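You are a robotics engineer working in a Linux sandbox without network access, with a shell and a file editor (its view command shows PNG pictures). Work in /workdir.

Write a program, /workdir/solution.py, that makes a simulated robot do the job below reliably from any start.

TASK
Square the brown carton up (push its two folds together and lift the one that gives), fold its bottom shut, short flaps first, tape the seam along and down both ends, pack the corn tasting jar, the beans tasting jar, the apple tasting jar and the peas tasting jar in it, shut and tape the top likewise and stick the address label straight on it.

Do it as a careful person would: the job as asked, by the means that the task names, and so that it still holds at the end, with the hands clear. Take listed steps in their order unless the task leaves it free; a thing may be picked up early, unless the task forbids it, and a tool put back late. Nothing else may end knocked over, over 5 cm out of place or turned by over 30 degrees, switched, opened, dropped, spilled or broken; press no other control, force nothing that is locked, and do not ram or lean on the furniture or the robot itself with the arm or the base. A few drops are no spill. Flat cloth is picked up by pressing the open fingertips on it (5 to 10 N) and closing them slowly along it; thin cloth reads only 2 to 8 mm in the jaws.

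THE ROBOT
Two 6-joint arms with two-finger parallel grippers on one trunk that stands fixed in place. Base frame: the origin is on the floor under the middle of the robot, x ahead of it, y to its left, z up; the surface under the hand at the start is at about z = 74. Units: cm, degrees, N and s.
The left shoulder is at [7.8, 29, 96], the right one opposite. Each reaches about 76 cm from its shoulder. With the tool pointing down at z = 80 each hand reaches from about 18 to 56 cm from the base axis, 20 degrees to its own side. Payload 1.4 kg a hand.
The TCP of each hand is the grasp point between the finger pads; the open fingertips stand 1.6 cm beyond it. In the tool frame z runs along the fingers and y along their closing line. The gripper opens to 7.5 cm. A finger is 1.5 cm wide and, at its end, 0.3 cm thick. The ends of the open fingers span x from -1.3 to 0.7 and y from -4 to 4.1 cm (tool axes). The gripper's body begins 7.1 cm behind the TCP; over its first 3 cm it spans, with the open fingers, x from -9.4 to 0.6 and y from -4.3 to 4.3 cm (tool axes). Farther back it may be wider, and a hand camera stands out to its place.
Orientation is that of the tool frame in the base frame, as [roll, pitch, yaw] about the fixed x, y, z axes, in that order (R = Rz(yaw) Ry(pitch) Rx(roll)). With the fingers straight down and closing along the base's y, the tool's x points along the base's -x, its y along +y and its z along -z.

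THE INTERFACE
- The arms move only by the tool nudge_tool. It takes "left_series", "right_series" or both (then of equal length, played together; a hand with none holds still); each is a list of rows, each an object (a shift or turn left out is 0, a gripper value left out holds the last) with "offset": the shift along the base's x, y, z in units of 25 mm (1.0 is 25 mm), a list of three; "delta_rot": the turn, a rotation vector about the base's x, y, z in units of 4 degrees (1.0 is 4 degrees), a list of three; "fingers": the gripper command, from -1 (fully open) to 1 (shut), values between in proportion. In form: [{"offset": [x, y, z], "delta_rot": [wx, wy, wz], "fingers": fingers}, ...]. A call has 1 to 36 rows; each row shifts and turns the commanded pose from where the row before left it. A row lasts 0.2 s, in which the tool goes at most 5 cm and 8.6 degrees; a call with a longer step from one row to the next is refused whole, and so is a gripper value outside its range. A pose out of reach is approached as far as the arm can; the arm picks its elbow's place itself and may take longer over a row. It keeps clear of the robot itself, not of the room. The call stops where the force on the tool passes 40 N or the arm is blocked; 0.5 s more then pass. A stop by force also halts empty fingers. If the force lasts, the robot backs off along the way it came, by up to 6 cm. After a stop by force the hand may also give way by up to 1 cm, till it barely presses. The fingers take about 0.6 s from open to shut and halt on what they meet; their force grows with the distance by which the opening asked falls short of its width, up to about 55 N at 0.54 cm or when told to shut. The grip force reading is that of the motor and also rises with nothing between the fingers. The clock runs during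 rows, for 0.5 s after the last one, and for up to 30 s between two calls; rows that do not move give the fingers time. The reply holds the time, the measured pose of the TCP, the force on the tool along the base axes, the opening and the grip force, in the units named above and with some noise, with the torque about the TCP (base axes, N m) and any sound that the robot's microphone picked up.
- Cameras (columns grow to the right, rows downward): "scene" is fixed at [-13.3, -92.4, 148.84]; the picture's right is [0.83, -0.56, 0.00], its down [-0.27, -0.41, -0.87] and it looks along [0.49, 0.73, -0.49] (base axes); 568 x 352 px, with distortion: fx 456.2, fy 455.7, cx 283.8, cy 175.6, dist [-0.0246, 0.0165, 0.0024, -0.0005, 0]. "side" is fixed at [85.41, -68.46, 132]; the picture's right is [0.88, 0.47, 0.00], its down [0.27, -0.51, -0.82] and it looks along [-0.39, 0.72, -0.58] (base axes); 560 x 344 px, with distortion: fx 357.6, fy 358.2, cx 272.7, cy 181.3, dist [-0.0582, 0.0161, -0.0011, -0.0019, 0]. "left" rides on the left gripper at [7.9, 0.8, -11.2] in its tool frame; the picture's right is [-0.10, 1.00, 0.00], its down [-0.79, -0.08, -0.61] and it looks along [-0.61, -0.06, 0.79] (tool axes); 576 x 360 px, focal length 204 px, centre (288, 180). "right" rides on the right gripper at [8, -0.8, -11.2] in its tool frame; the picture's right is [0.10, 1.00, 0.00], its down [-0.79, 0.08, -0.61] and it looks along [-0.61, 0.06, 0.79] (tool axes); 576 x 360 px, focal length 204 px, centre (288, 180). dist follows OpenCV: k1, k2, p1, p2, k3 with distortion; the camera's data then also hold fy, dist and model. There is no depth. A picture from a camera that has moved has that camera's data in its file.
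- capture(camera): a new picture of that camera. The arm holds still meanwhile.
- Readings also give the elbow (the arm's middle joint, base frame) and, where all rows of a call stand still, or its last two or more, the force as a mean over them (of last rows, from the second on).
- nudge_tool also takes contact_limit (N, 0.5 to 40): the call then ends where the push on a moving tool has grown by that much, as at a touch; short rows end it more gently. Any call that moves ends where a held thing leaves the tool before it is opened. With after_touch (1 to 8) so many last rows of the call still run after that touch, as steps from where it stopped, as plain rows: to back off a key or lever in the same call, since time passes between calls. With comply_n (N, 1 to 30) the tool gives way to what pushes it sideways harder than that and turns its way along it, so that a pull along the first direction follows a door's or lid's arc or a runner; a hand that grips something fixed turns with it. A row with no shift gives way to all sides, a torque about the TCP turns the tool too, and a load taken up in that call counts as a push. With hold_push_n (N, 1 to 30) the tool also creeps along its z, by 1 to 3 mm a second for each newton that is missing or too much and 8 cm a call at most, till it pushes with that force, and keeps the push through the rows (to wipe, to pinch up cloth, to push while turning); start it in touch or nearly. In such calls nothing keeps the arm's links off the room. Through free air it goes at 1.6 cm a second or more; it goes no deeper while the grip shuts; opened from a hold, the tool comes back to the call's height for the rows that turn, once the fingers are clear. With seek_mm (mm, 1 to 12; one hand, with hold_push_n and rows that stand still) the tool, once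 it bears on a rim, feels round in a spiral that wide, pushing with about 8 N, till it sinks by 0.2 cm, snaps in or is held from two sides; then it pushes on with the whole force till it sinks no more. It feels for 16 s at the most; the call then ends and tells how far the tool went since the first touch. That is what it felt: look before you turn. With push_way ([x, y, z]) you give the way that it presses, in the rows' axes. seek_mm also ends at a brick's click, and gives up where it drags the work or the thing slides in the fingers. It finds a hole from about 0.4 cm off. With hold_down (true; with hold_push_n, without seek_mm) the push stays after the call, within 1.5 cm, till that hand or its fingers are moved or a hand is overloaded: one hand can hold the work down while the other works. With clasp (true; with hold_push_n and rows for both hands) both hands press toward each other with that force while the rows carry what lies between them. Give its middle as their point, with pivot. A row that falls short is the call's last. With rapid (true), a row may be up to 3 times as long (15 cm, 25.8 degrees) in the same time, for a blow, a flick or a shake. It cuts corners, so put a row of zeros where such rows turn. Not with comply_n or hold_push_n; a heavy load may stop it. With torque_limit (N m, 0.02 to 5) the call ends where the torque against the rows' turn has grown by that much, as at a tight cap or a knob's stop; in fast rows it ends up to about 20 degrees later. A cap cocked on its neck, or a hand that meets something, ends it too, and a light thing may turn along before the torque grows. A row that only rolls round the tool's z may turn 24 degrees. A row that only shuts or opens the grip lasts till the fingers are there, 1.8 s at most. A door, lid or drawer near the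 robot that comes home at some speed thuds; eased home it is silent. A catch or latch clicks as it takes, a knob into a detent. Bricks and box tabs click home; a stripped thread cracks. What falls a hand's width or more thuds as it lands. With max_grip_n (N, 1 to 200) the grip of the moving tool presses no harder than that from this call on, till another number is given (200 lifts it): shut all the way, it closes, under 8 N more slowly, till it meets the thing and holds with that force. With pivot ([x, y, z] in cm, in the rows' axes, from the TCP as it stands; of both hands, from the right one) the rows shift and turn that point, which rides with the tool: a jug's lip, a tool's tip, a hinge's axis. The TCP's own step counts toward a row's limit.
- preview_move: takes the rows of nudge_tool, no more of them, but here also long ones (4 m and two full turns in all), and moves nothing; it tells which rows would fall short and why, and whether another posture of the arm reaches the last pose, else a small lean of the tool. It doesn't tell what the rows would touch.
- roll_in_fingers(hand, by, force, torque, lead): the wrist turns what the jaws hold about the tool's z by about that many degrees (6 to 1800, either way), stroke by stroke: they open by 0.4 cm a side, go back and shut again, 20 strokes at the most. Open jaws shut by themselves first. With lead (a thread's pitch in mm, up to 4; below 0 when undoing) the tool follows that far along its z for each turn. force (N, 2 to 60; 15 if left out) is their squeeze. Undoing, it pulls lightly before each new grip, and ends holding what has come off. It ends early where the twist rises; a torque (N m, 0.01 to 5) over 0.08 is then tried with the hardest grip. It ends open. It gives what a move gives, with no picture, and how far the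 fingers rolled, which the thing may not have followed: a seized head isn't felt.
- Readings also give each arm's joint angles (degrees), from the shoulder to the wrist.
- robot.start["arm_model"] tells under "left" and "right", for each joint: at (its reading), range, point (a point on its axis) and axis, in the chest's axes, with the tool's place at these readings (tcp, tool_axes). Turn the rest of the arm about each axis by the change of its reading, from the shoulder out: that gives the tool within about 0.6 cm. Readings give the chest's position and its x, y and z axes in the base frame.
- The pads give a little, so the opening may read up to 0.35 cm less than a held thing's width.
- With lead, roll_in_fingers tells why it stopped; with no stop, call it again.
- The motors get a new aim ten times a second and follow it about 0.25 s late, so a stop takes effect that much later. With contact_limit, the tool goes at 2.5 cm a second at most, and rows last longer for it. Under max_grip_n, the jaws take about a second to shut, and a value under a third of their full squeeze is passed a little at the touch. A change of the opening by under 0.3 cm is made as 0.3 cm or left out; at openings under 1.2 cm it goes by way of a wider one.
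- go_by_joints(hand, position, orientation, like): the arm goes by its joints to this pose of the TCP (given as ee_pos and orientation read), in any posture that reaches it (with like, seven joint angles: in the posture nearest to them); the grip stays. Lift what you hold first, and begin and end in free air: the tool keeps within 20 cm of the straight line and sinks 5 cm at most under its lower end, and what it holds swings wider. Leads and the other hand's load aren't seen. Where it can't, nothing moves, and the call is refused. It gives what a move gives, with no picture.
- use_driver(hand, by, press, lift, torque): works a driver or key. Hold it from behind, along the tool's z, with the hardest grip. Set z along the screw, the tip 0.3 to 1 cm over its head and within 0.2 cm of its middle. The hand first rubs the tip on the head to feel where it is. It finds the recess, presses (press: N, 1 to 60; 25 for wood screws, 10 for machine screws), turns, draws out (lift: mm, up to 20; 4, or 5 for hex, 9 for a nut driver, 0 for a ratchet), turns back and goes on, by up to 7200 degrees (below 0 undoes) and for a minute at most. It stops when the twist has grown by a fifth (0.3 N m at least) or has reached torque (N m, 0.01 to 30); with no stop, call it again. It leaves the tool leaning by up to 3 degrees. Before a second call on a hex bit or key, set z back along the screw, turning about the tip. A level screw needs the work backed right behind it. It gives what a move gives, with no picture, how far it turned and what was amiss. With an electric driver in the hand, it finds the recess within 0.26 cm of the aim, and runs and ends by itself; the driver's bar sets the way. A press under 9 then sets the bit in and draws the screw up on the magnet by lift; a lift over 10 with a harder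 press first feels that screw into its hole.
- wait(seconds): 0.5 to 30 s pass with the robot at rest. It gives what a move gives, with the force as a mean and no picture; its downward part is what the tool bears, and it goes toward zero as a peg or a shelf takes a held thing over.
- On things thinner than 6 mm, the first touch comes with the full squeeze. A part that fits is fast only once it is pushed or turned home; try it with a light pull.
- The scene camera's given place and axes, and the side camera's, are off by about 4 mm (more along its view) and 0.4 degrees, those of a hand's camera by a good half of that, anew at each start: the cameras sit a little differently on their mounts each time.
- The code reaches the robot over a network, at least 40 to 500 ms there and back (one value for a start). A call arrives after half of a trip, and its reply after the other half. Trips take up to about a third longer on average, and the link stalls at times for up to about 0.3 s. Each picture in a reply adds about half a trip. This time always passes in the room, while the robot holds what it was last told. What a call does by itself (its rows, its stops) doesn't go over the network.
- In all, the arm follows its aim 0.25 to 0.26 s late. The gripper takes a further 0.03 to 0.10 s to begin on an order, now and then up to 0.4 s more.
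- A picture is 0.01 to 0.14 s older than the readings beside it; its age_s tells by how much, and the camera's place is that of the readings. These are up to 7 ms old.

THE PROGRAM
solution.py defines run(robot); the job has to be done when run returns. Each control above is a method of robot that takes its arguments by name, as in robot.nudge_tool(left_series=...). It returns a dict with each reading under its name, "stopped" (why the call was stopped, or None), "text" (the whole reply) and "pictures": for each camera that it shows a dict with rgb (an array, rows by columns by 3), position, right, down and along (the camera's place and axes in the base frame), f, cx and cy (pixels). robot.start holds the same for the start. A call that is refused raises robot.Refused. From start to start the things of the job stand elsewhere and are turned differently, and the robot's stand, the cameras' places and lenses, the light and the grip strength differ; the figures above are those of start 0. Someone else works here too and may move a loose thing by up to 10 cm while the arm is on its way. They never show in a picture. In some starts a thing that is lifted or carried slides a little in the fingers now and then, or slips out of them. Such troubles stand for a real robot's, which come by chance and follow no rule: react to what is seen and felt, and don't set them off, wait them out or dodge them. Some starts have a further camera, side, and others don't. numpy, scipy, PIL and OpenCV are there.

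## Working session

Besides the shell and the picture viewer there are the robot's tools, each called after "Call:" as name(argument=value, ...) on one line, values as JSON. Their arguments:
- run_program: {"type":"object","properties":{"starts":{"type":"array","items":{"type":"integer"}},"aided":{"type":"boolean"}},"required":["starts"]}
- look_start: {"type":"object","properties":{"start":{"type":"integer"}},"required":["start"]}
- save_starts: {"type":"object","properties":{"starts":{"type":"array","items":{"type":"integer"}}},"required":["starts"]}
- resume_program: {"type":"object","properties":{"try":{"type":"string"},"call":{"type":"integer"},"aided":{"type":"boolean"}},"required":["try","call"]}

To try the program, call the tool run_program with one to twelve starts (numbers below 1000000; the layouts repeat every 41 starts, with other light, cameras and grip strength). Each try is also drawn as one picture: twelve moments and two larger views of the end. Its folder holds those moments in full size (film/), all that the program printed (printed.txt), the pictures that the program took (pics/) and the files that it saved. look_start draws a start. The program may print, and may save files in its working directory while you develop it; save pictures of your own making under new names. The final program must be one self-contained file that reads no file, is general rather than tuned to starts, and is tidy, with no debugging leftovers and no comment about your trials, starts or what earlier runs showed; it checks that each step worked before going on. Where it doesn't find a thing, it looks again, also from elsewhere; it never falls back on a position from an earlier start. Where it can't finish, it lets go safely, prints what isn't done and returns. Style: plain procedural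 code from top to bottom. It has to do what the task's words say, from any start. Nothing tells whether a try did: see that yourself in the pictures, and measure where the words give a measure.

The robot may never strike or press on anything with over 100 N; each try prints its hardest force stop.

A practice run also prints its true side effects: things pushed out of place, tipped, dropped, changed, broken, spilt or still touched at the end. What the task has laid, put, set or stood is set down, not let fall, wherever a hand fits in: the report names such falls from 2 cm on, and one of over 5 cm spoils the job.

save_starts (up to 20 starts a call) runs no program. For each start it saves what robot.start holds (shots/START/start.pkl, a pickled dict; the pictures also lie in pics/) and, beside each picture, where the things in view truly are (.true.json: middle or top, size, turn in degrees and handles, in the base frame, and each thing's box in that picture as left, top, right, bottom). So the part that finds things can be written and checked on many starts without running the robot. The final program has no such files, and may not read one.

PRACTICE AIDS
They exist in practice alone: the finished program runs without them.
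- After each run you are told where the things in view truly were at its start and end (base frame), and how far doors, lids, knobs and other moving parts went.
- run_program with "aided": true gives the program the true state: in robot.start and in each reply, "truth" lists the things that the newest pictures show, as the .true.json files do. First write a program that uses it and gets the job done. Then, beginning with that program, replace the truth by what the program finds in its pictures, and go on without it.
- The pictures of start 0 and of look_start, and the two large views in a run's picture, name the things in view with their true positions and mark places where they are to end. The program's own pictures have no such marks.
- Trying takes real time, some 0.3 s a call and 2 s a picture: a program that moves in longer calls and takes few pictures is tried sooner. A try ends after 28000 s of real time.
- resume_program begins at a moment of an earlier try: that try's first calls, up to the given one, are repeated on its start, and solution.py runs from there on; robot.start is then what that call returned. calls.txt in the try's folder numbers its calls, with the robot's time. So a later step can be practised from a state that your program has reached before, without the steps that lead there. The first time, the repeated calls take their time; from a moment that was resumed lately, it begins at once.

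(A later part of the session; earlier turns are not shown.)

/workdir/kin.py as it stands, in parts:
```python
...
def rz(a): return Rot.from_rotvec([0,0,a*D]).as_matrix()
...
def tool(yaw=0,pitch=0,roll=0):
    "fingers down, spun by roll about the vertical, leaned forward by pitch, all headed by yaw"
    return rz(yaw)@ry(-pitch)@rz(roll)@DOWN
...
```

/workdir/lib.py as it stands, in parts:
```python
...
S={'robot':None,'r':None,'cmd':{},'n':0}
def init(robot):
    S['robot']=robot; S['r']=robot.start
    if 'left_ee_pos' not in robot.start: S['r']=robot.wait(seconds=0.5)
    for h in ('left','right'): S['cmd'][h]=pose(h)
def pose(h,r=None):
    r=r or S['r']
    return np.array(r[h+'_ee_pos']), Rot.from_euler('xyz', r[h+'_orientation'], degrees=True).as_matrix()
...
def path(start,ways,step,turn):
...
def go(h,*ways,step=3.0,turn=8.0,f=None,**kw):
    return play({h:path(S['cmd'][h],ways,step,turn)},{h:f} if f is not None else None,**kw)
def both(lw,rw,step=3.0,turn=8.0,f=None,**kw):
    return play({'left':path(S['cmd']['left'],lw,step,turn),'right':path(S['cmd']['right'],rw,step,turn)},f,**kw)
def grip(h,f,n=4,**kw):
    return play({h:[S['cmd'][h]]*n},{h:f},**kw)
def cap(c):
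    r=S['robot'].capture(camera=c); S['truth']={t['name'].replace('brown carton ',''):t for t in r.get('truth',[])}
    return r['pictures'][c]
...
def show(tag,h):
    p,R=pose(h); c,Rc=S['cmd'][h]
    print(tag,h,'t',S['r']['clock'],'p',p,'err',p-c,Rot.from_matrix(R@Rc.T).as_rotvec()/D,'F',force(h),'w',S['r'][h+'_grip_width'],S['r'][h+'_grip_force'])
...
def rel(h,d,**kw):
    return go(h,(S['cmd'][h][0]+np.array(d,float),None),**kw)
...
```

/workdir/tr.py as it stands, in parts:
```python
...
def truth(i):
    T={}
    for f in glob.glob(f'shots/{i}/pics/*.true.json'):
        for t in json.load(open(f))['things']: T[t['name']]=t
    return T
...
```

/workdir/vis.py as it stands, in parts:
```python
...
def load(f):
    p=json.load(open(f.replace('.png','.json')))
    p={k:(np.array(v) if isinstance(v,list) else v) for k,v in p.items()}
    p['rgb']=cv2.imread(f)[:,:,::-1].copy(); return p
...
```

```bash
cd /workdir; ls; cat kin.py; cat lib.py; cat solution.py
```

```text
__pycache__
jac.py
k1.py
kin.py
lg.py
lib.py
mont.py
pics
runs
shots
solution.py
start0
tmp
tr.py
up.py
vis.py
import numpy as np
from scipy.spatial.transform import Rotation as Rot
D=np.pi/180
def rx(a): return Rot.from_rotvec([a*D,0,0]).as_matrix()
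def ry(a): return Rot.from_rotvec([0,a*D,0]).as_matrix()
def rz(a): return Rot.from_rotvec([0,0,a*D]).as_matrix()
DOWN=np.diag([-1.,1,-1])
def tool(yaw=0,pitch=0,roll=0):
    "fingers down, spun by roll about the vertical, leaned forward by pitch, all headed by yaw"
    return rz(yaw)@ry(-pitch)@rz(roll)@DOWN
def fk_model(m,q):
    T=np.array(m['tcp']); R=np.array(m['tool_axes']).T
    pts=[np.array(p,float) for p in m['point']]
    for j in range(6,-1,-1):
        ax=np.array(m['axis'][j])
        if not ax.any(): continue
        M=Rot.from_rotvec(ax/np.linalg.norm(ax)*(q[j]-m['at'][j])*D).as_matrix()
        p=np.array(m['point'][j])
        T=p+M@(T-p); R=M@R
        for k in range(j+1,7): pts[k]=p+M@(pts[k]-p)
    return T+[0,0,96],R,[p+[0,0,96] for p in pts]
LIM=np.array([[-148,173],[-88,118],[2,175],[-88,88],[2,178],[-118,118]],float)
L1,L2,L3,L4,OFF=26.405,25.22,7.40,16.63,4.41
def ik(h,p,R):
    "joint angles (6) and margin to the limits in degrees; None if too far"
    s=1 if h=='right' else -1
    W=np.asarray(p)-L4*R[:,2]-OFF*R[:,0]
    d=W-np.array([6,-30*s,96])
    az=np.arctan2(d[1],d[0])
    u=np.array([np.cos(az),np.sin(az),0]); n=np.array([-u[1],u[0],0])
    z=R[:,2]
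    zp=z-n*(z@n); zp/=np.linalg.norm(zp)
    P5=d-L3*zp
    r=P5@u-2.0; hh=P5[2]
    dist=np.hypot(r,hh)
    c=(dist**2-L1**2-L2**2)/(2*L1*L2)
    if c>1: return None,-(dist-L1-L2)*5-1
    bend=np.arccos(max(c,-1))
    a1=np.arctan2(r,hh)-np.arctan2(L2*np.sin(bend),L1+L2*np.cos(bend))
    q2=a1/D; q4=bend/D+13.75
    pit=np.arctan2(zp@u,zp[2])/D%360
    q5=pit-q2-q4
    lean=np.arcsin(np.clip(z@n,-1,1))/D
    x0=np.cross(n,zp); y0=np.cross(z,x0)
    rol=np.arctan2(R[:,0]@y0,R[:,0]@x0)/D
    q=np.array([s*az/D,q2,q4,q5,90+s*lean*LS,s*rol])
    mg=min((q-LIM[:,0]).min(),(LIM[:,1]-q).min(),bend/D-8)
    return q,mg
LS=-1
def fk(h,q):
    "TCP, tool axes, and each joint's axis and a point on it"
    s=1 if h=='right' else -1
    A=rz(s*q[0]); n=A[:,1]
    p1=np.array([6,-30*s,96.]); p2=p1+2*A[:,0]
    p3=p2+L1*(A@ry(q[1]))[:,2]
    p4=p3+L2*(A@ry(q[1]+q[2]-13.75))[:,2]
    B=A@ry(q[1]+q[2]+q[3]); W=p4+L3*B[:,2]
    R=B@rx(s*(q[4]-90))@rz(s*q[5])
    p=W+L4*R[:,2]+OFF*R[:,0]
    return p,R,np.array([[0,0,s],n,n,n,s*B[:,0],s*R[:,2]]),np.array([p1,p2,p3,p4,W,W])
KQ=np.array([5,5,5,0.33,0.35,0.21])
def pressing(h,p,R,F,at=None):
    "the pose to command so that the tool stays at p,R while it pushes with F"
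    q=ik(h,p,R)[0]
    if q is None: return p,R
    _,_,ax,pt=fk(h,q)
    at=p if at is None else at
    tau=np.einsum('ij,ij->i',ax,np.cross((at-pt)/100,F))
    return fk(h,q+tau/KQ)[:2]
if __name__=='__main__':
    import pickle
    d=pickle.load(open('shots/0/start.pkl','rb'))
    for h in ['left','right']:
        m=d['arm_model'][h]
        for q in [m['at'],[10,30,0,80,40,60,50],[-20,50,0,60,-20,130,-100]]:
            p,R,_=fk_model(m,q)
            p2,R2=fk(h,np.delete(q,2))[:2]; print(h,q,np.round(ik(h,p,R)[0],1),np.round(p2-p,2),abs(R2-R).max())
import numpy as np, time, pickle, cv2
from kin import *
np.set_printoptions(precision=2,suppress=True,linewidth=160)
LOG=[]
S={'robot':None,'r':None,'cmd':{},'n':0}
def init(robot):
    S['robot']=robot; S['r']=robot.start
    if 'left_ee_pos' not in robot.start: S['r']=robot.wait(seconds=0.5)
    for h in ('left','right'): S['cmd'][h]=pose(h)
def pose(h,r=None):
    r=r or S['r']
    return np.array(r[h+'_ee_pos']), Rot.from_euler('xyz', r[h+'_orientation'], degrees=True).as_matrix()
def force(h): return np.array(S['r'][h+'_force'])
def path(start,ways,step,turn):
    out=[]; p0,R0=start
    for p,R in ways:
        p=p0 if p is None else np.asarray(p,float); R=R0 if R is None else R
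        w=Rot.from_matrix(R@R0.T).as_rotvec()
        n=max(1,int(np.ceil(max(np.linalg.norm(p-p0)/step,np.linalg.norm(w)/D/turn)-1e-6)))
        for k in range(1,n+1): out.append((p0+(p-p0)*k/n,Rot.from_rotvec(w*k/n).as_matrix()@R0))
        p0,R0=p,R
    return out
def play(paths,fingers=None,**kw):
    "paths: hand -> list of poses, one a row"
    fingers=fingers or {}
    n=max(len(v) for v in paths.values())
    for a in range(0,n,36):
        args={}
        for h,v in paths.items():
            rows=[]; p0,R0=S['cmd'][h]
            for k in range(a,min(n,a+36)):
                p,R=v[min(k,len(v)-1)]
                row={'offset':((p-p0)/2.5).tolist(),'delta_rot':(Rot.from_matrix(R@R0.T).as_rotvec()/D/4).tolist()}
                if h in fingers: row['fingers']=float(fingers[h])
                rows.append(row); p0,R0=p,R
            args[h+'_series']=rows; S['cmd'][h]=(p0,R0)
        S['r']=S['robot'].nudge_tool(**args,**kw)
        LOG.append({'r':{k:v for k,v in S['r'].items() if k not in('pictures','text')},'cmd':dict(S['cmd']),'kw':kw}); pickle.dump(LOG,open('log.pkl','wb'))
        extra=[l for l in S['r']['text'].split('\n') if not l.startswith(('left_','right_','clock','chest','stopped')) and 'joints allow' not in l]
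        if extra: print('  NOTE',S['r']['clock'],extra)
        if S['r']['stopped']:
            if 'as much as was asked' not in S['r']['stopped']: print('STOP',S['r']['clock'],S['r']['stopped'][:110])
            for h in paths: S['cmd'][h]=pose(h)
            break
    return S['r']
def go(h,*ways,step=3.0,turn=8.0,f=None,**kw):
    return play({h:path(S['cmd'][h],ways,step,turn)},{h:f} if f is not None else None,**kw)
def both(lw,rw,step=3.0,turn=8.0,f=None,**kw):
    return play({'left':path(S['cmd']['left'],lw,step,turn),'right':path(S['cmd']['right'],rw,step,turn)},f,**kw)
def grip(h,f,n=4,**kw):
    return play({h:[S['cmd'][h]]*n},{h:f},**kw)
def cap(c):
    r=S['robot'].capture(camera=c); S['truth']={t['name'].replace('brown carton ',''):t for t in r.get('truth',[])}
    return r['pictures'][c]
def truth():
    return {t['name'].replace('brown carton ',''):t for t in S['r'].get('truth',[])}
def show(tag,h):
    p,R=pose(h); c,Rc=S['cmd'][h]
    print(tag,h,'t',S['r']['clock'],'p',p,'err',p-c,Rot.from_matrix(R@Rc.T).as_rotvec()/D,'F',force(h),'w',S['r'][h+'_grip_width'],S['r'][h+'_grip_force'])
SEEN={}
def upd():
    for t in S['r'].get('truth',[]): SEEN[t['name'].replace('brown carton ','')]=t
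def cstate(tag='',cam=None):
    if cam: cap(cam); T=S['truth']
    else: T=truth()
    s=' '.join(''.join(w[0] for w in n.split())+'=%d'%t['now'] for n,t in sorted(T.items()) if 'now' in t)
    c=T.get('brown carton'); i=T.get('inside')
    print(tag,s,'| C',c and (c['centre'],c['yaw'],c['tilt']),'in',i and (i['top'],i['yaw']))
    return T
def touch(h,d,n=5,step=0.4):
    p,R=S['cmd'][h]
    r=go(h,(p+np.array(d),R),step=step,contact_limit=n)
    return r['stopped']
def rel(h,d,**kw):
    return go(h,(S['cmd'][h][0]+np.array(d,float),None),**kw)
def brief(h): return '%s p%s F%s'%(h[0],np.round(pose(h)[0],1),np.round(force(h),0))
Z=np.array([0,0,1.])
def ang():
    T=truth(); return ([T[n]['now'] if n!='back wall' else round(180-T[n]['now'],1) for n in ('left wall','right wall','back wall') if n in T]+[None])[0]
import sys; sys.path.insert(0,'/workdir')
from lib import *
def run(robot):
    init(robot)
    z={}
    cap('scene'); T=S['truth']
    i=T['inside']; a=i['yaw']*D; yaw=i['yaw']
    ex=np.array([np.cos(a),np.sin(a),0]); ey=np.array([-ex[1],ex[0],0])
    C=np.array([*i['top'][:2],74])+4*ey
    P={'left':C-9.5*ex,'right':C+23*ex}; sg={'left':1,'right':-1}
    R={'left':tool(yaw,25,90),'right':tool(yaw+180,25,-90)}
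    tip={h:1.6*R[h][:,2] for h in R}
    both(*[[(P[h]-sg[h]*2*ex+6*Z-tip[h],R[h]),(P[h]-sg[h]*2*ex+1.2*Z-tip[h],R[h])] for h in P],f={'left':1,'right':1})
    for h in P:
        touch(h,[0,0,-3],4); z[h]=pose(h)[0][2]
    base={h:np.array([*(P[h]-sg[h]*0.35*ex-tip[h])[:2],z[h]+dz]) for h,dz in (('left',0.1),('right',0.7))}
    both(*[[(base[h]-sg[h]*ex,R[h]),(base[h],R[h])] for h in P],step=0.5)
    def at(t):
        F=np.interp(t,[2,10,30,60],[22,20,10,6])
        d=(19+13.5*np.cos(t*D))*ex+13.5*np.sin(t*D)*Z; d/=np.linalg.norm(d)
        RL=tool(yaw,np.interp(t,[60,130],[25,55]),90)
        pl=base['left']+tip['left']-1.6*RL[:,2]
        pr=base['right']+13.5*((np.cos(t*D)-1)*ex+(np.sin(t*D)-np.sin(2*D))*Z)
        return pressing('left',pl+ex*0.036*F,RL,(d@ex)*ex*F),pressing('right',pr-d*0.036*F,R['right'],-d*F)
    def arc(ts):
        W=[at(t) for t in ts]
        return both([w[0] for w in W],[w[1] for w in W],step=0.8,turn=2)
    arc([2])
    for a0,a1 in [(2,10),(10,30),(30,60),(60,90),(90,110),(110,130)]:
        r=arc(np.arange(a0+2,a1+1,2.)); print(brief('left'),brief('right'),end=' '); cstate('a%d'%a1,'scene')
    rel('right',ex*6+Z*5,step=1); rel('right',ex*14+2*Z,step=1); cstate('released','scene')
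    S['r']=robot.wait(seconds=10); cstate('later','scene')
    S['r']=robot.wait(seconds=30); cstate('later','scene')
```

View /workdir/start0/pics/000_scene.png

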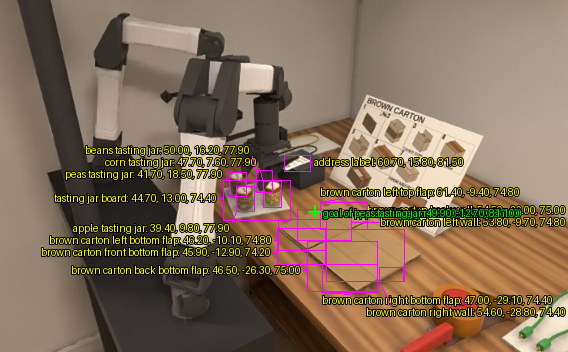

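```bash
cd /workdir; ls runs; cat runs/015*/calls.txt | tail -8 | cut -c1-200; ls runs/015*/ runs/015*/film runs/015*/pics; cat vis.py mont.py up.py tr.py k1.py; python3 -c "
import json
for t in json.load(open('shots/13/pics/000_scene.true.json')): print(t)
" | cut -c1-330
```

```text
003_start0
004_start0
005_start13
006_start13
007_start13
008_start13
009_start13
010_start13
011_start13
012_start13
013_start13
014_start13
015_start13
23 36.6 s capture
24 38.9 s nudge_tool
25 42.5 s nudge_tool
26 42.6 s capture
27 53.2 s wait
28 53.4 s capture
29 84.0 s wait
30 84.1 s capture
runs/015_start13/:
calls.txt
film
film.png
log.pkl
pics
printed.txt
solution.py

runs/015_start13/film:
00_0s.png
01_9s.png
02_14s.png
03_21s.png
04_24s.png
05_31s.png
06_34s.png
07_43s.png
08_43s.png
09_53s.png
10_84s.png
11_84s.png

runs/015_start13/pics:
007_scene.json
007_scene.png
016_scene.json
016_scene.png
018_scene.json
018_scene.png
020_scene.json
020_scene.png
022_scene.json
022_scene.png
024_scene.json
024_scene.png
026_scene.json
026_scene.png
030_scene.json
030_scene.png
033_scene.json
033_scene.png
036_scene.json
036_scene.png
import numpy as np,cv2,json,pickle
def load(f):
    p=json.load(open(f.replace('.png','.json')))
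    p={k:(np.array(v) if isinstance(v,list) else v) for k,v in p.items()}
    p['rgb']=cv2.imread(f)[:,:,::-1].copy(); return p
def project(p,X):
    X=np.asarray(X,float)-p['position']
    z=X@p['along']; x=X@p['right']/z; y=X@p['down']/z
    if 'dist' in p:
        k1,k2,p1,p2,k3=p['dist']; r2=np.minimum(x*x+y*y,1.5); s=1+r2*(k1+r2*(k2+r2*k3))
        x,y=x*s+2*p1*x*y+p2*(r2+2*x*x),y*s+p1*(r2+2*y*y)+2*p2*x*y
    u=np.stack([p['cx']+p['f']*x,p['cy']+p.get('fy',p['f'])*y],-1)
    u[z<=0.5]=-1e4
    return u
def ray(p,u):
    u=np.asarray(u,float)
    K=np.array([[p['f'],0,p['cx']],[0,p.get('fy',p['f']),p['cy']],[0,0,1]])
    n=cv2.undistortPoints(u.reshape(-1,1,2),K,np.array(p.get('dist',np.zeros(5)),float)).reshape(u.shape)
    return n[...,:1]*p['right']+n[...,1:]*p['down']+p['along']
def onplane(p,u,z):
    d=ray(p,u); return p['position']+d*((z-p['position'][2])/d[...,2:])
def ortho(p,z,x0=10,x1=90,y0=-75,y1=50,s=4):
    xs=x1-(np.arange(int((x1-x0)*s))+.5)/s; ys=y1-(np.arange(int((y1-y0)*s))+.5)/s
    X=np.stack(np.broadcast_arrays(xs[:,None],ys[None,:],z),-1)
    u=project(p,X).astype(np.float32)
    return cv2.remap(p['rgb'],u[...,0],u[...,1],cv2.INTER_LINEAR)
import sys,cv2,numpy as np,os
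# mont.py out cols scale files...
out=sys.argv[1]; cols=int(sys.argv[2]); s=float(sys.argv[3])
ims=[]
for f in sys.argv[4:]:
    im=cv2.imread(f)
    if im is None: continue
    im=cv2.resize(im,None,fx=s,fy=s,interpolation=cv2.INTER_AREA if s<1 else cv2.INTER_CUBIC)
    cv2.putText(im,'/'.join(f.split('/')[-3:])[-34:],(3,12),cv2.FONT_HERSHEY_SIMPLEX,0.42,(0,255,0),1)
    ims.append(im)
H=max(i.shape[0] for i in ims); W=max(i.shape[1] for i in ims)
rows=(len(ims)+cols-1)//cols
M=np.zeros((rows*H,cols*W,3),np.uint8)
for k,i in enumerate(ims):
    M[(k//cols)*H:(k//cols)*H+i.shape[0],(k%cols)*W:(k%cols)*W+i.shape[1]]=i
cv2.imwrite(out,M)
import sys,cv2,numpy as np
# up.py out scale [x0 y0 x1 y1] in
a=sys.argv
out=a[1]; s=float(a[2])
im=cv2.imread(a[-1])
if len(a)==8:
    x0,y0,x1,y1=map(int,a[3:7]); im=im[y0:y1,x0:x1]
cv2.imwrite(out,cv2.resize(im,None,fx=s,fy=s,interpolation=cv2.INTER_CUBIC))
import json,glob,pickle,numpy as np
def truth(i):
    T={}
    for f in glob.glob(f'shots/{i}/pics/*.true.json'):
        for t in json.load(open(f))['things']: T[t['name']]=t
    return T
if __name__=='__main__':
    names=set()
    for i in range(40):
        T=truth(i); names|=set(T)
        d=pickle.load(open(f'shots/{i}/start.pkl','rb'))
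        g=lambda n:(T[n].get('centre'),T[n].get('yaw')) if n in T else None
        lw=T.get('brown carton left wall'); bw=T.get('brown carton back wall')
        print(i,'in',T['brown carton inside']['top'],T['brown carton inside']['yaw'],T['brown carton inside']['size'],'lab',g('address label'),'board',g('tasting jar board'),[g(n) for n in T if 'tape' in n], d['left_ee_pos'],d['right_ee_pos'],d['chest position'][2],list(d['pictures'])[3:])
    print(names)
from kin import *
Z=np.array([0,0,1.])
def gunpose(roller,phi,lam,beta,flip,L=19):
    t=np.array([np.cos(phi*D),np.sin(phi*D),0])
    g1=-(Z*np.cos(lam*D)+t*np.sin(lam*D)); g2=-(t*np.cos(lam*D)-Z*np.sin(lam*D)); g3=np.cross(g1,g2)
    z=-g3*np.sin(beta*D)+g1*np.cos(beta*D); y=-g2 if flip else g2
    return roller-L*g1,np.c_[np.cross(y,z),y,z]
if __name__=='__main__':
  for flip in (0,1):
    for beta in (45,65,90):
        print('flip',flip,'beta',beta)
        for phi in range(0,360,15):
            t=np.array([np.cos(phi*D),np.sin(phi*D),0]); s=''; ok=0
            for c in [(32,-12),(40,-15),(48,-20)]:
                for top in (83.3,):
                    c3=np.array([*c,top])
                    f=lambda u,dz,lam: ik('right',*gunpose(c3+t*u+Z*dz,phi,lam,beta,flip))[1]>3
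                    a=[l for l in range(-90,41,5) if f(-10.7,-3,l) and f(-10,1.2,l)]
                    b=[l for l in range(-40,91,5) if f(10.7,-3,l) and f(10,1.2,l)]
                    s+=' | %9s %9s'%((a[0],a[-1]) if a else '-',(b[0],b[-1]) if b else '-')
                    ok+=bool(a and b and a[0]<=-20 and b[-1]>=25)
            if ok>=2: print('  phi',phi,s)
time_s
things
```

```bash
cd /workdir; python3 -c "
from tr import *
for n,t in truth(13).items(): print(t)
" | cut -c1-420; python3 mont.py tmp/a.png 2 1.4 runs/015_start13/pics/036_scene.png shots/13/pics/*side.png shots/13/pics/*_left.png shots/13/pics/*_right.png
```

```text
{'name': 'brown carton', 'centre': [32.4, 1.0, 74.2], 'size': [19.0, 9.1, 0.4], 'yaw': -92.0, 'tilt': 0, 'foot_top_z': [74.0, 74.3], 'box': [136, 106, 162, 152]}
{'name': 'corn tasting jar', 'centre': [22.3, 36.4, 77.9], 'size': [5.2, 5.2, 6.2], 'yaw': -96.0, 'tilt': 0, 'foot_top_z': [74.8, 81.0], 'box': [255, 25, 295, 73]}
{'name': 'brown carton inside', 'top': [28.4, 1.1, 81.1], 'size': [17.8, 12.3], 'yaw': -92.0}
{'name': 'beans tasting jar', 'centre': [21.3, 27.4, 77.9], 'size': [5.2, 5.2, 6.2], 'yaw': -96.0, 'tilt': 0, 'foot_top_z': [74.8, 81.0], 'box': [183, 26, 233, 74]}
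{'name': 'apple tasting jar', 'centre': [30.9, 35.4, 77.9], 'size': [5.2, 5.2, 6.2], 'yaw': -96.0, 'tilt': 0, 'foot_top_z': [74.8, 81.0], 'box': [262, 91, 295, 134]}
{'name': 'peas tasting jar', 'centre': [29.9, 26.5, 77.9], 'size': [5.2, 5.2, 6.2], 'yaw': -96.0, 'tilt': 0, 'foot_top_z': [74.8, 81.0], 'box': [201, 91, 242, 135]}
{'name': 'address label', 'centre': [45.7, 21.6, 81.5], 'size': [6.0, 10.0, 0.0], 'yaw': -101.0, 'tilt': 0, 'foot_top_z': [81.4, 81.6], 'box': [199, 180, 219, 198]}
{'name': 'brown carton left bottom flap', 'centre': [24.9, 4.0, 74.8], 'handles': [[22.2, 2.0, 74.9]], 'moves': 'turns', 'axis': [-0.04, -1.0, 0.03], 'pivot': [28.3, 3.9, 74.8], 'now': 0.0, 'shut_open': [90.0, 0.0], 'box': [31, 66, 136, 117]}
{'name': 'brown carton left wall', 'centre': [32.5, 3.7, 74.8], 'moves': 'turns', 'axis': [-1.0, 0.04, 0.0], 'pivot': [32.2, -3.0, 74.9], 'now': 2.0, 'shut_open': [90.0, 0.0], 'box': [63, 109, 160, 158]}
{'name': 'brown carton front bottom flap', 'centre': [24.4, 1.3, 74.2], 'handles': [[21.9, 4.4, 74.2]], 'moves': 'turns', 'axis': [0.04, 1.0, 0.0], 'pivot': [27.8, 1.1, 74.2], 'now': 0.0, 'shut_open': [90.0, 0.0], 'box': [2, 62, 136, 114]}
{'name': 'brown carton left top flap', 'centre': [40.1, 3.4, 74.8], 'handles': [[42.7, 3.3, 74.8]], 'moves': 'turns', 'axis': [0.04, 1.0, -0.03], 'pivot': [36.7, 3.6, 74.8], 'now': 0.0, 'shut_open': [90.0, 0.0], 'box': [95, 151, 173, 184]}
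{'name': 'brown carton back bottom flap', 'centre': [23.9, -12.2, 75.0], 'handles': [[21.2, -15.2, 75.0]], 'moves': 'turns', 'axis': [-0.04, -1.0, 0.0], 'pivot': [27.3, -12.3, 75.0], 'now': 0.0, 'shut_open': [90.0, 0.0], 'box': [0, 71, 59, 120]}
{'name': 'brown carton back wall', 'centre': [31.9, -12.5, 75.0], 'moves': 'turns', 'axis': [-1.0, 0.04, 0.0], 'pivot': [31.5, -22.0, 74.8], 'now': 178.0, 'shut_open': [90.0, 0.0], 'box': [0, 114, 96, 166]}
{'name': 'brown carton front top flap', 'centre': [40.4, 0.7, 74.2], 'handles': [[43.0, 0.6, 74.2]], 'moves': 'turns', 'axis': [-0.04, -1.0, 0.0], 'pivot': [36.9, 0.8, 74.2], 'now': 0.0, 'shut_open': [90.0, 0.0], 'box': [95, 152, 174, 183]}
{'name': 'tasting jar board', 'centre': [26.1, 31.4, 74.4], 'size': [18.0, 17.0, 0.8], 'yaw': -96.0, 'tilt': 0, 'foot_top_z': [74.0, 74.8], 'box': [178, 10, 308, 129]}
{'name': 'brown carton back top flap', 'centre': [39.9, -12.8, 75.0], 'handles': [[42.5, -12.9, 75.0]], 'moves': 'turns', 'axis': [0.04, 1.0, 0.0], 'pivot': [36.4, -12.7, 75.0], 'now': 0.0, 'shut_open': [90.0, 0.0], 'box': [8, 160, 114, 191]}
```

View /workdir/tmp/a.png

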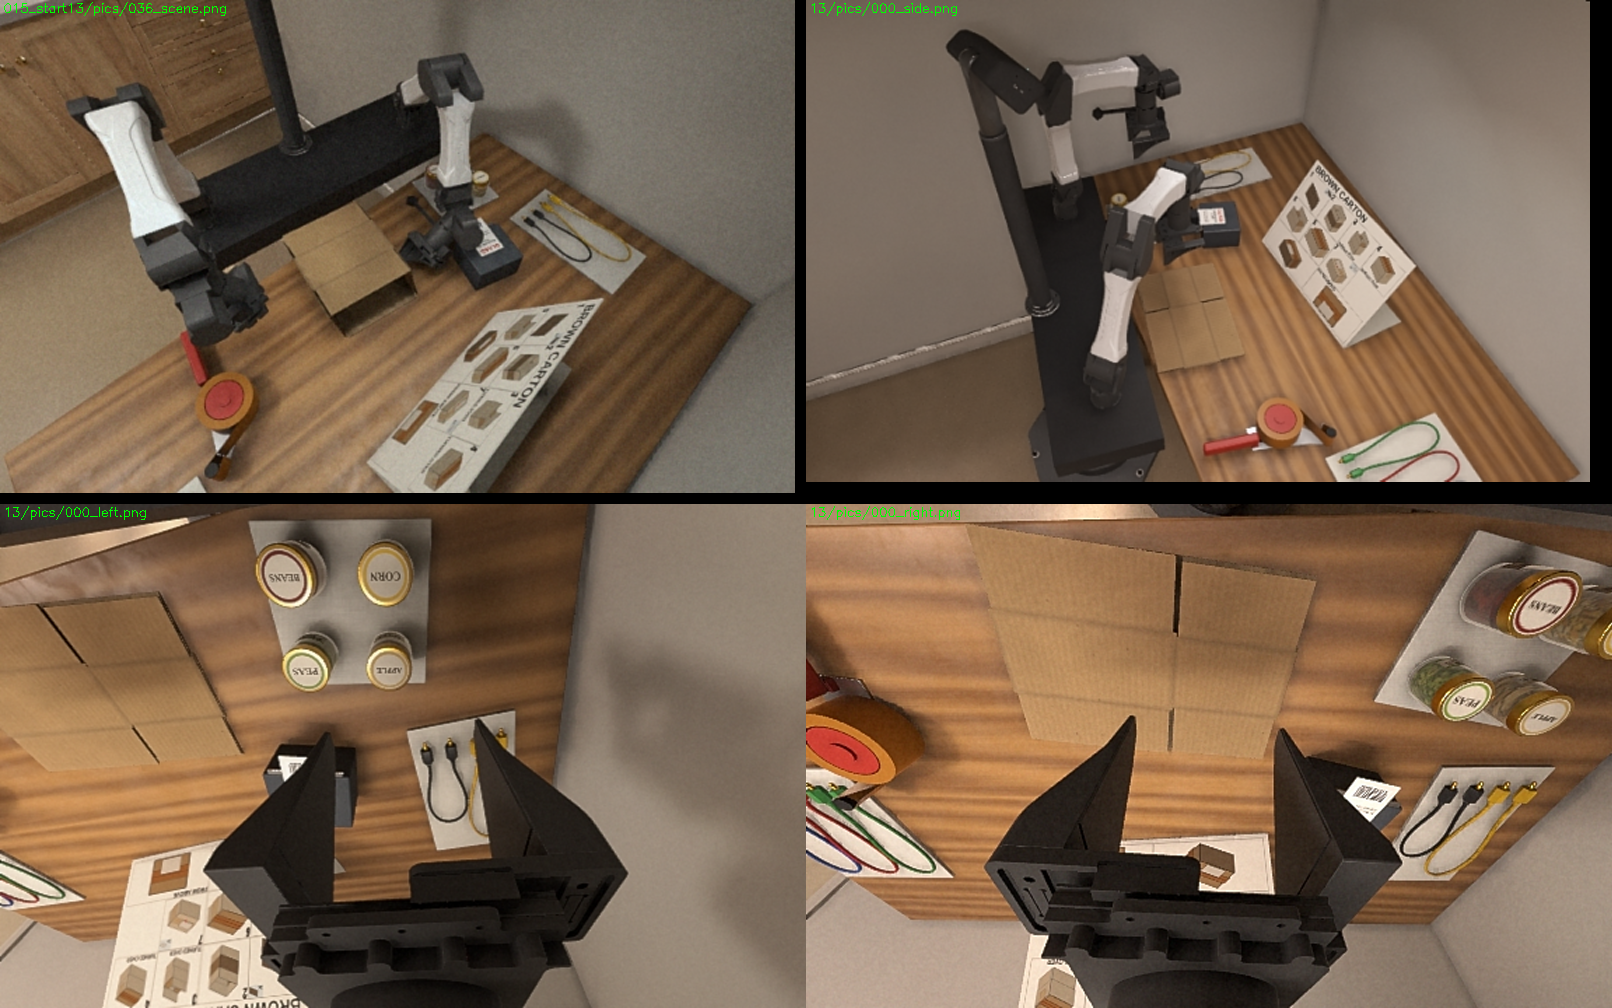

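```bash
cd /workdir; python3 -c "
from tr import *
for i in range(40):
  T=truth(i)
  for n,t in T.items():
    if 'tape' in n: print(i,{k:v for k,v in t.items() if k not in('box',)})
" | cut -c1-260 | head -50; grep -l -i gun runs/*/printed.txt; ls runs/003*/pics runs/004*/pics; cat runs/005*/calls.txt | head
```

```text
4 {'name': 'red tape gun', 'centre': [44.4, -42.5, 76.9], 'size': [30.7, 12.5, 5.8], 'yaw': 17.0, 'tilt': 0, 'foot_top_z': [74.0, 79.8], 'handles': [[36.0, -46.9, 76.9]]}
16 {'name': 'red tape gun', 'centre': [38.7, -44.3, 76.9], 'size': [30.7, 12.5, 5.8], 'yaw': -15.0, 'tilt': 0, 'foot_top_z': [74.0, 79.8], 'handles': [[29.2, -43.6, 76.9]]}
runs/003_start0/printed.txt
runs/003_start0/pics:
000_left.json
000_left.png
000_right.json
000_right.png
000_scene.json
000_scene.png
000_side.json
000_side.png
006_right.json
006_right.png
009_right.json
009_right.png
010_scene.json
010_scene.png

runs/004_start0/pics:
000_left.json
000_left.png
000_right.json
000_right.png
000_scene.json
000_scene.png
000_side.json
000_side.png
002_right.json
002_right.png
005_right.json
005_right.png
007_right.json
007_right.png
009_right.json
009_right.png
012_right.json
012_right.png
014_right.json
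014_right.png
017_right.json
017_right.png
019_right.json
019_right.png
023_left.json
023_left.png
025_left.json
025_left.png
027_left.json
027_left.png
1 2.0 s nudge_tool
2 4.5 s nudge_tool
3 5.3 s nudge_tool
4 7.8 s nudge_tool
5 8.8 s nudge_tool
6 8.8 s capture
7 12.8 s nudge_tool
8 14.9 s nudge_tool
9 15.7 s nudge_tool
10 15.8 s capture
```

```bash
cd /workdir; python3 mont.py tmp/a.png 3 1 runs/004*/pics/0{02,05,07,09,12,14,17,19}_right.png runs/004*/pics/02{3,5,7}_left.png runs/003*/pics/009_right.png
```

```text
(no output)
```

View /workdir/tmp/a.png

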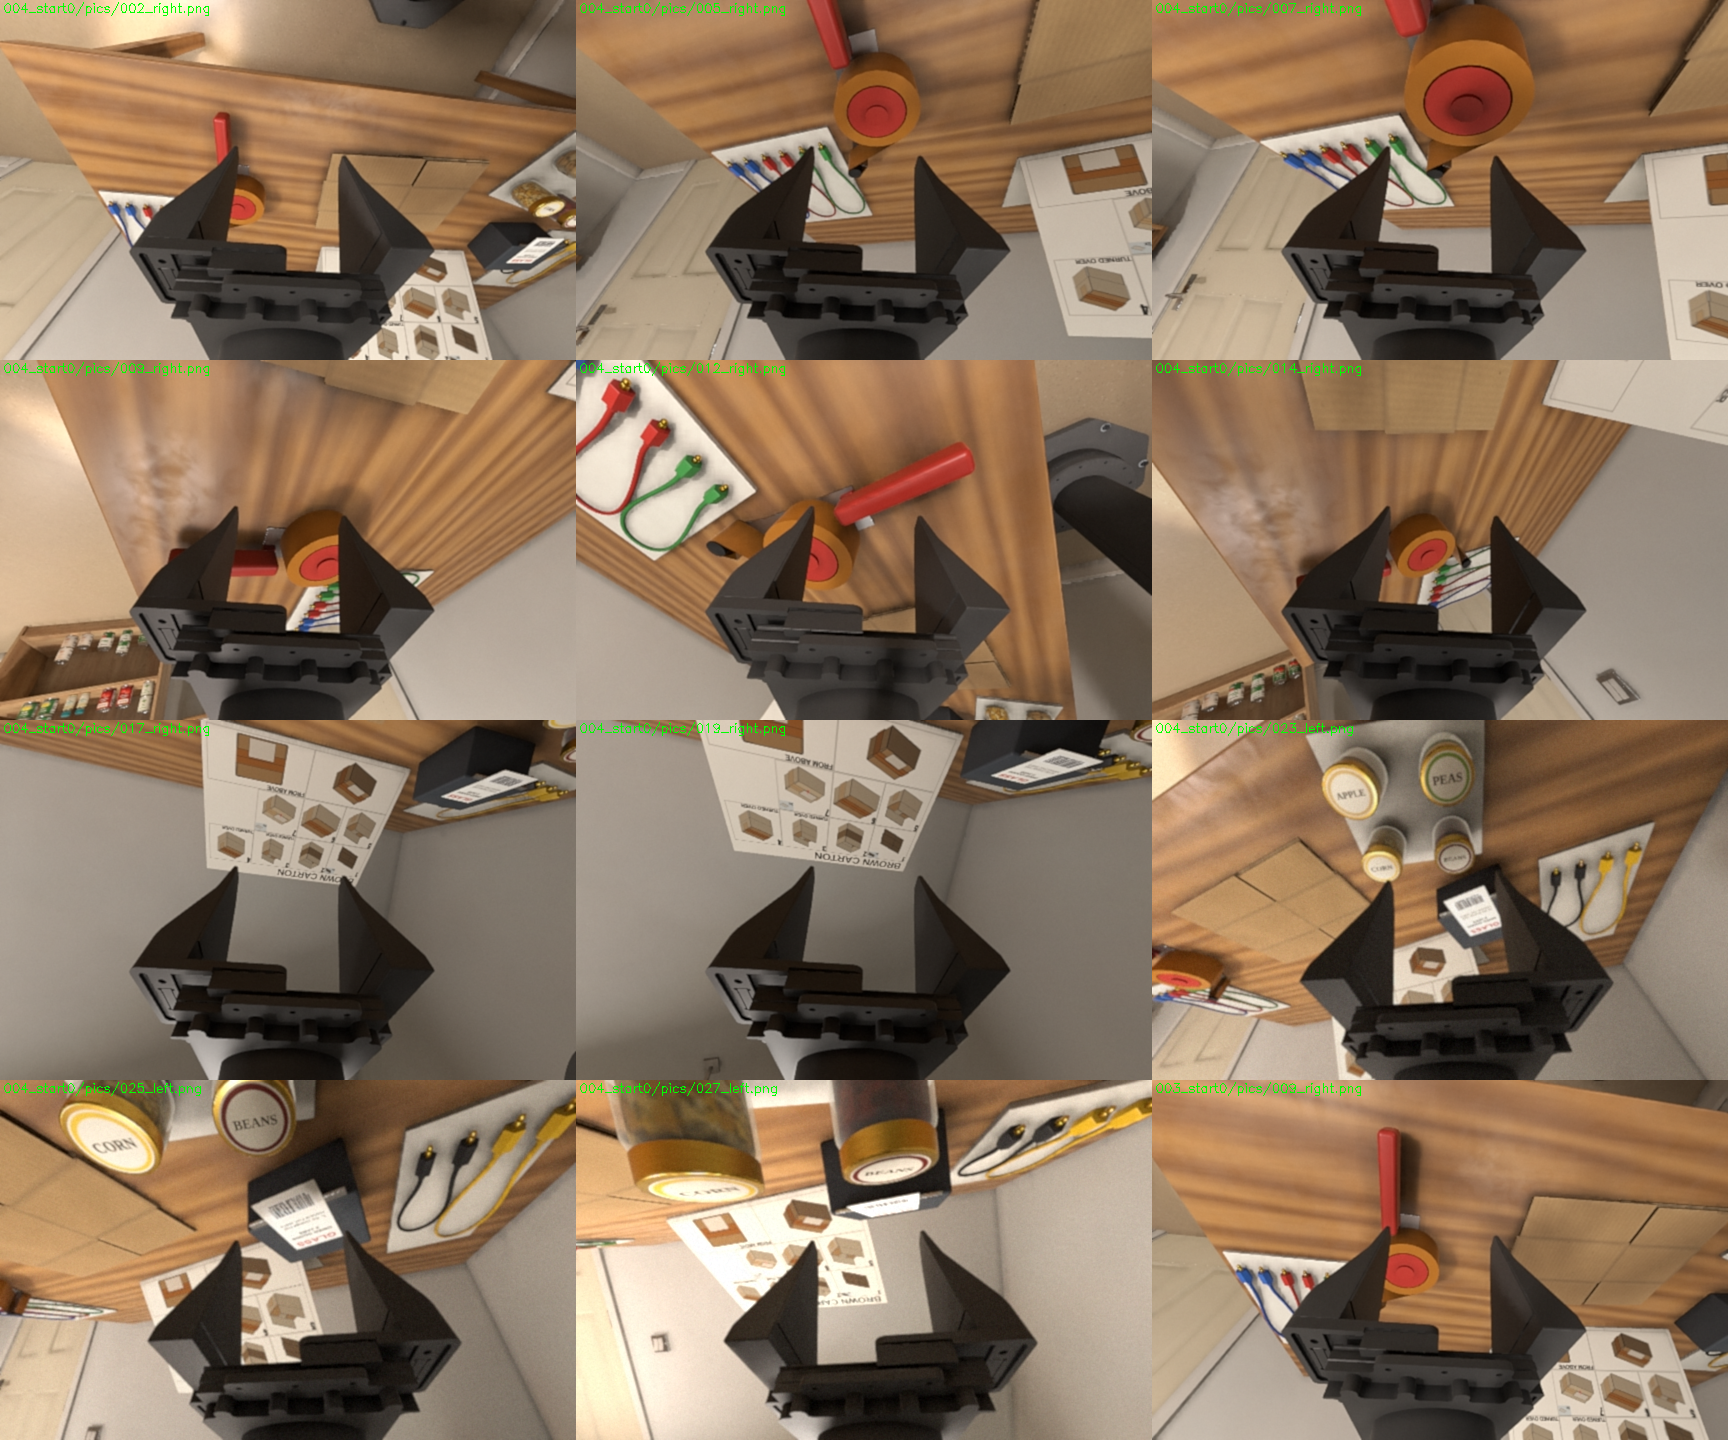

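```bash
cd /workdir; cat > solution.py <<'E'
import sys; sys.path.insert(0,'/workdir')
from lib import *
def run(robot):
    init(robot)
    both([(pose('left')[0]+12*Z,None),([30,18,100],tool())],[(pose('right')[0]+8*Z,None),([36,-38,96],tool())],f={'left':-1,'right':-1})
    cap('right'); g=S['truth'].get('red tape gun'); print(g)
    if not g:
        go('right',([40,-40,100],tool())); cap('right'); g=S['truth'].get('red tape gun'); print(g)
    h=np.array(g['handles'][0]); yaw=g['yaw']; g1=rz(yaw)[:,0]
    c=np.array(g['centre'])
    for d in (6,14,22):
        go('right',(c+g1*d+Z*12,tool(yaw))); cap('right')
    go('right',(h+Z*10,tool(yaw)))
    S['r']=robot.wait(seconds=1); show('free','right'); print(S['r']['right_wrist_torque'])
    go('right',(h,None),step=1.5); grip('right',1,6); show('grip','right')
    rel('right',Z*12,step=1.5); S['r']=robot.wait(seconds=1); show('lift','right'); print(S['r']['right_wrist_torque'])
    cap('right'); print(S['truth'].get('red tape gun')); cap('side'); cap('scene')
E
```

```text
(no output)
```

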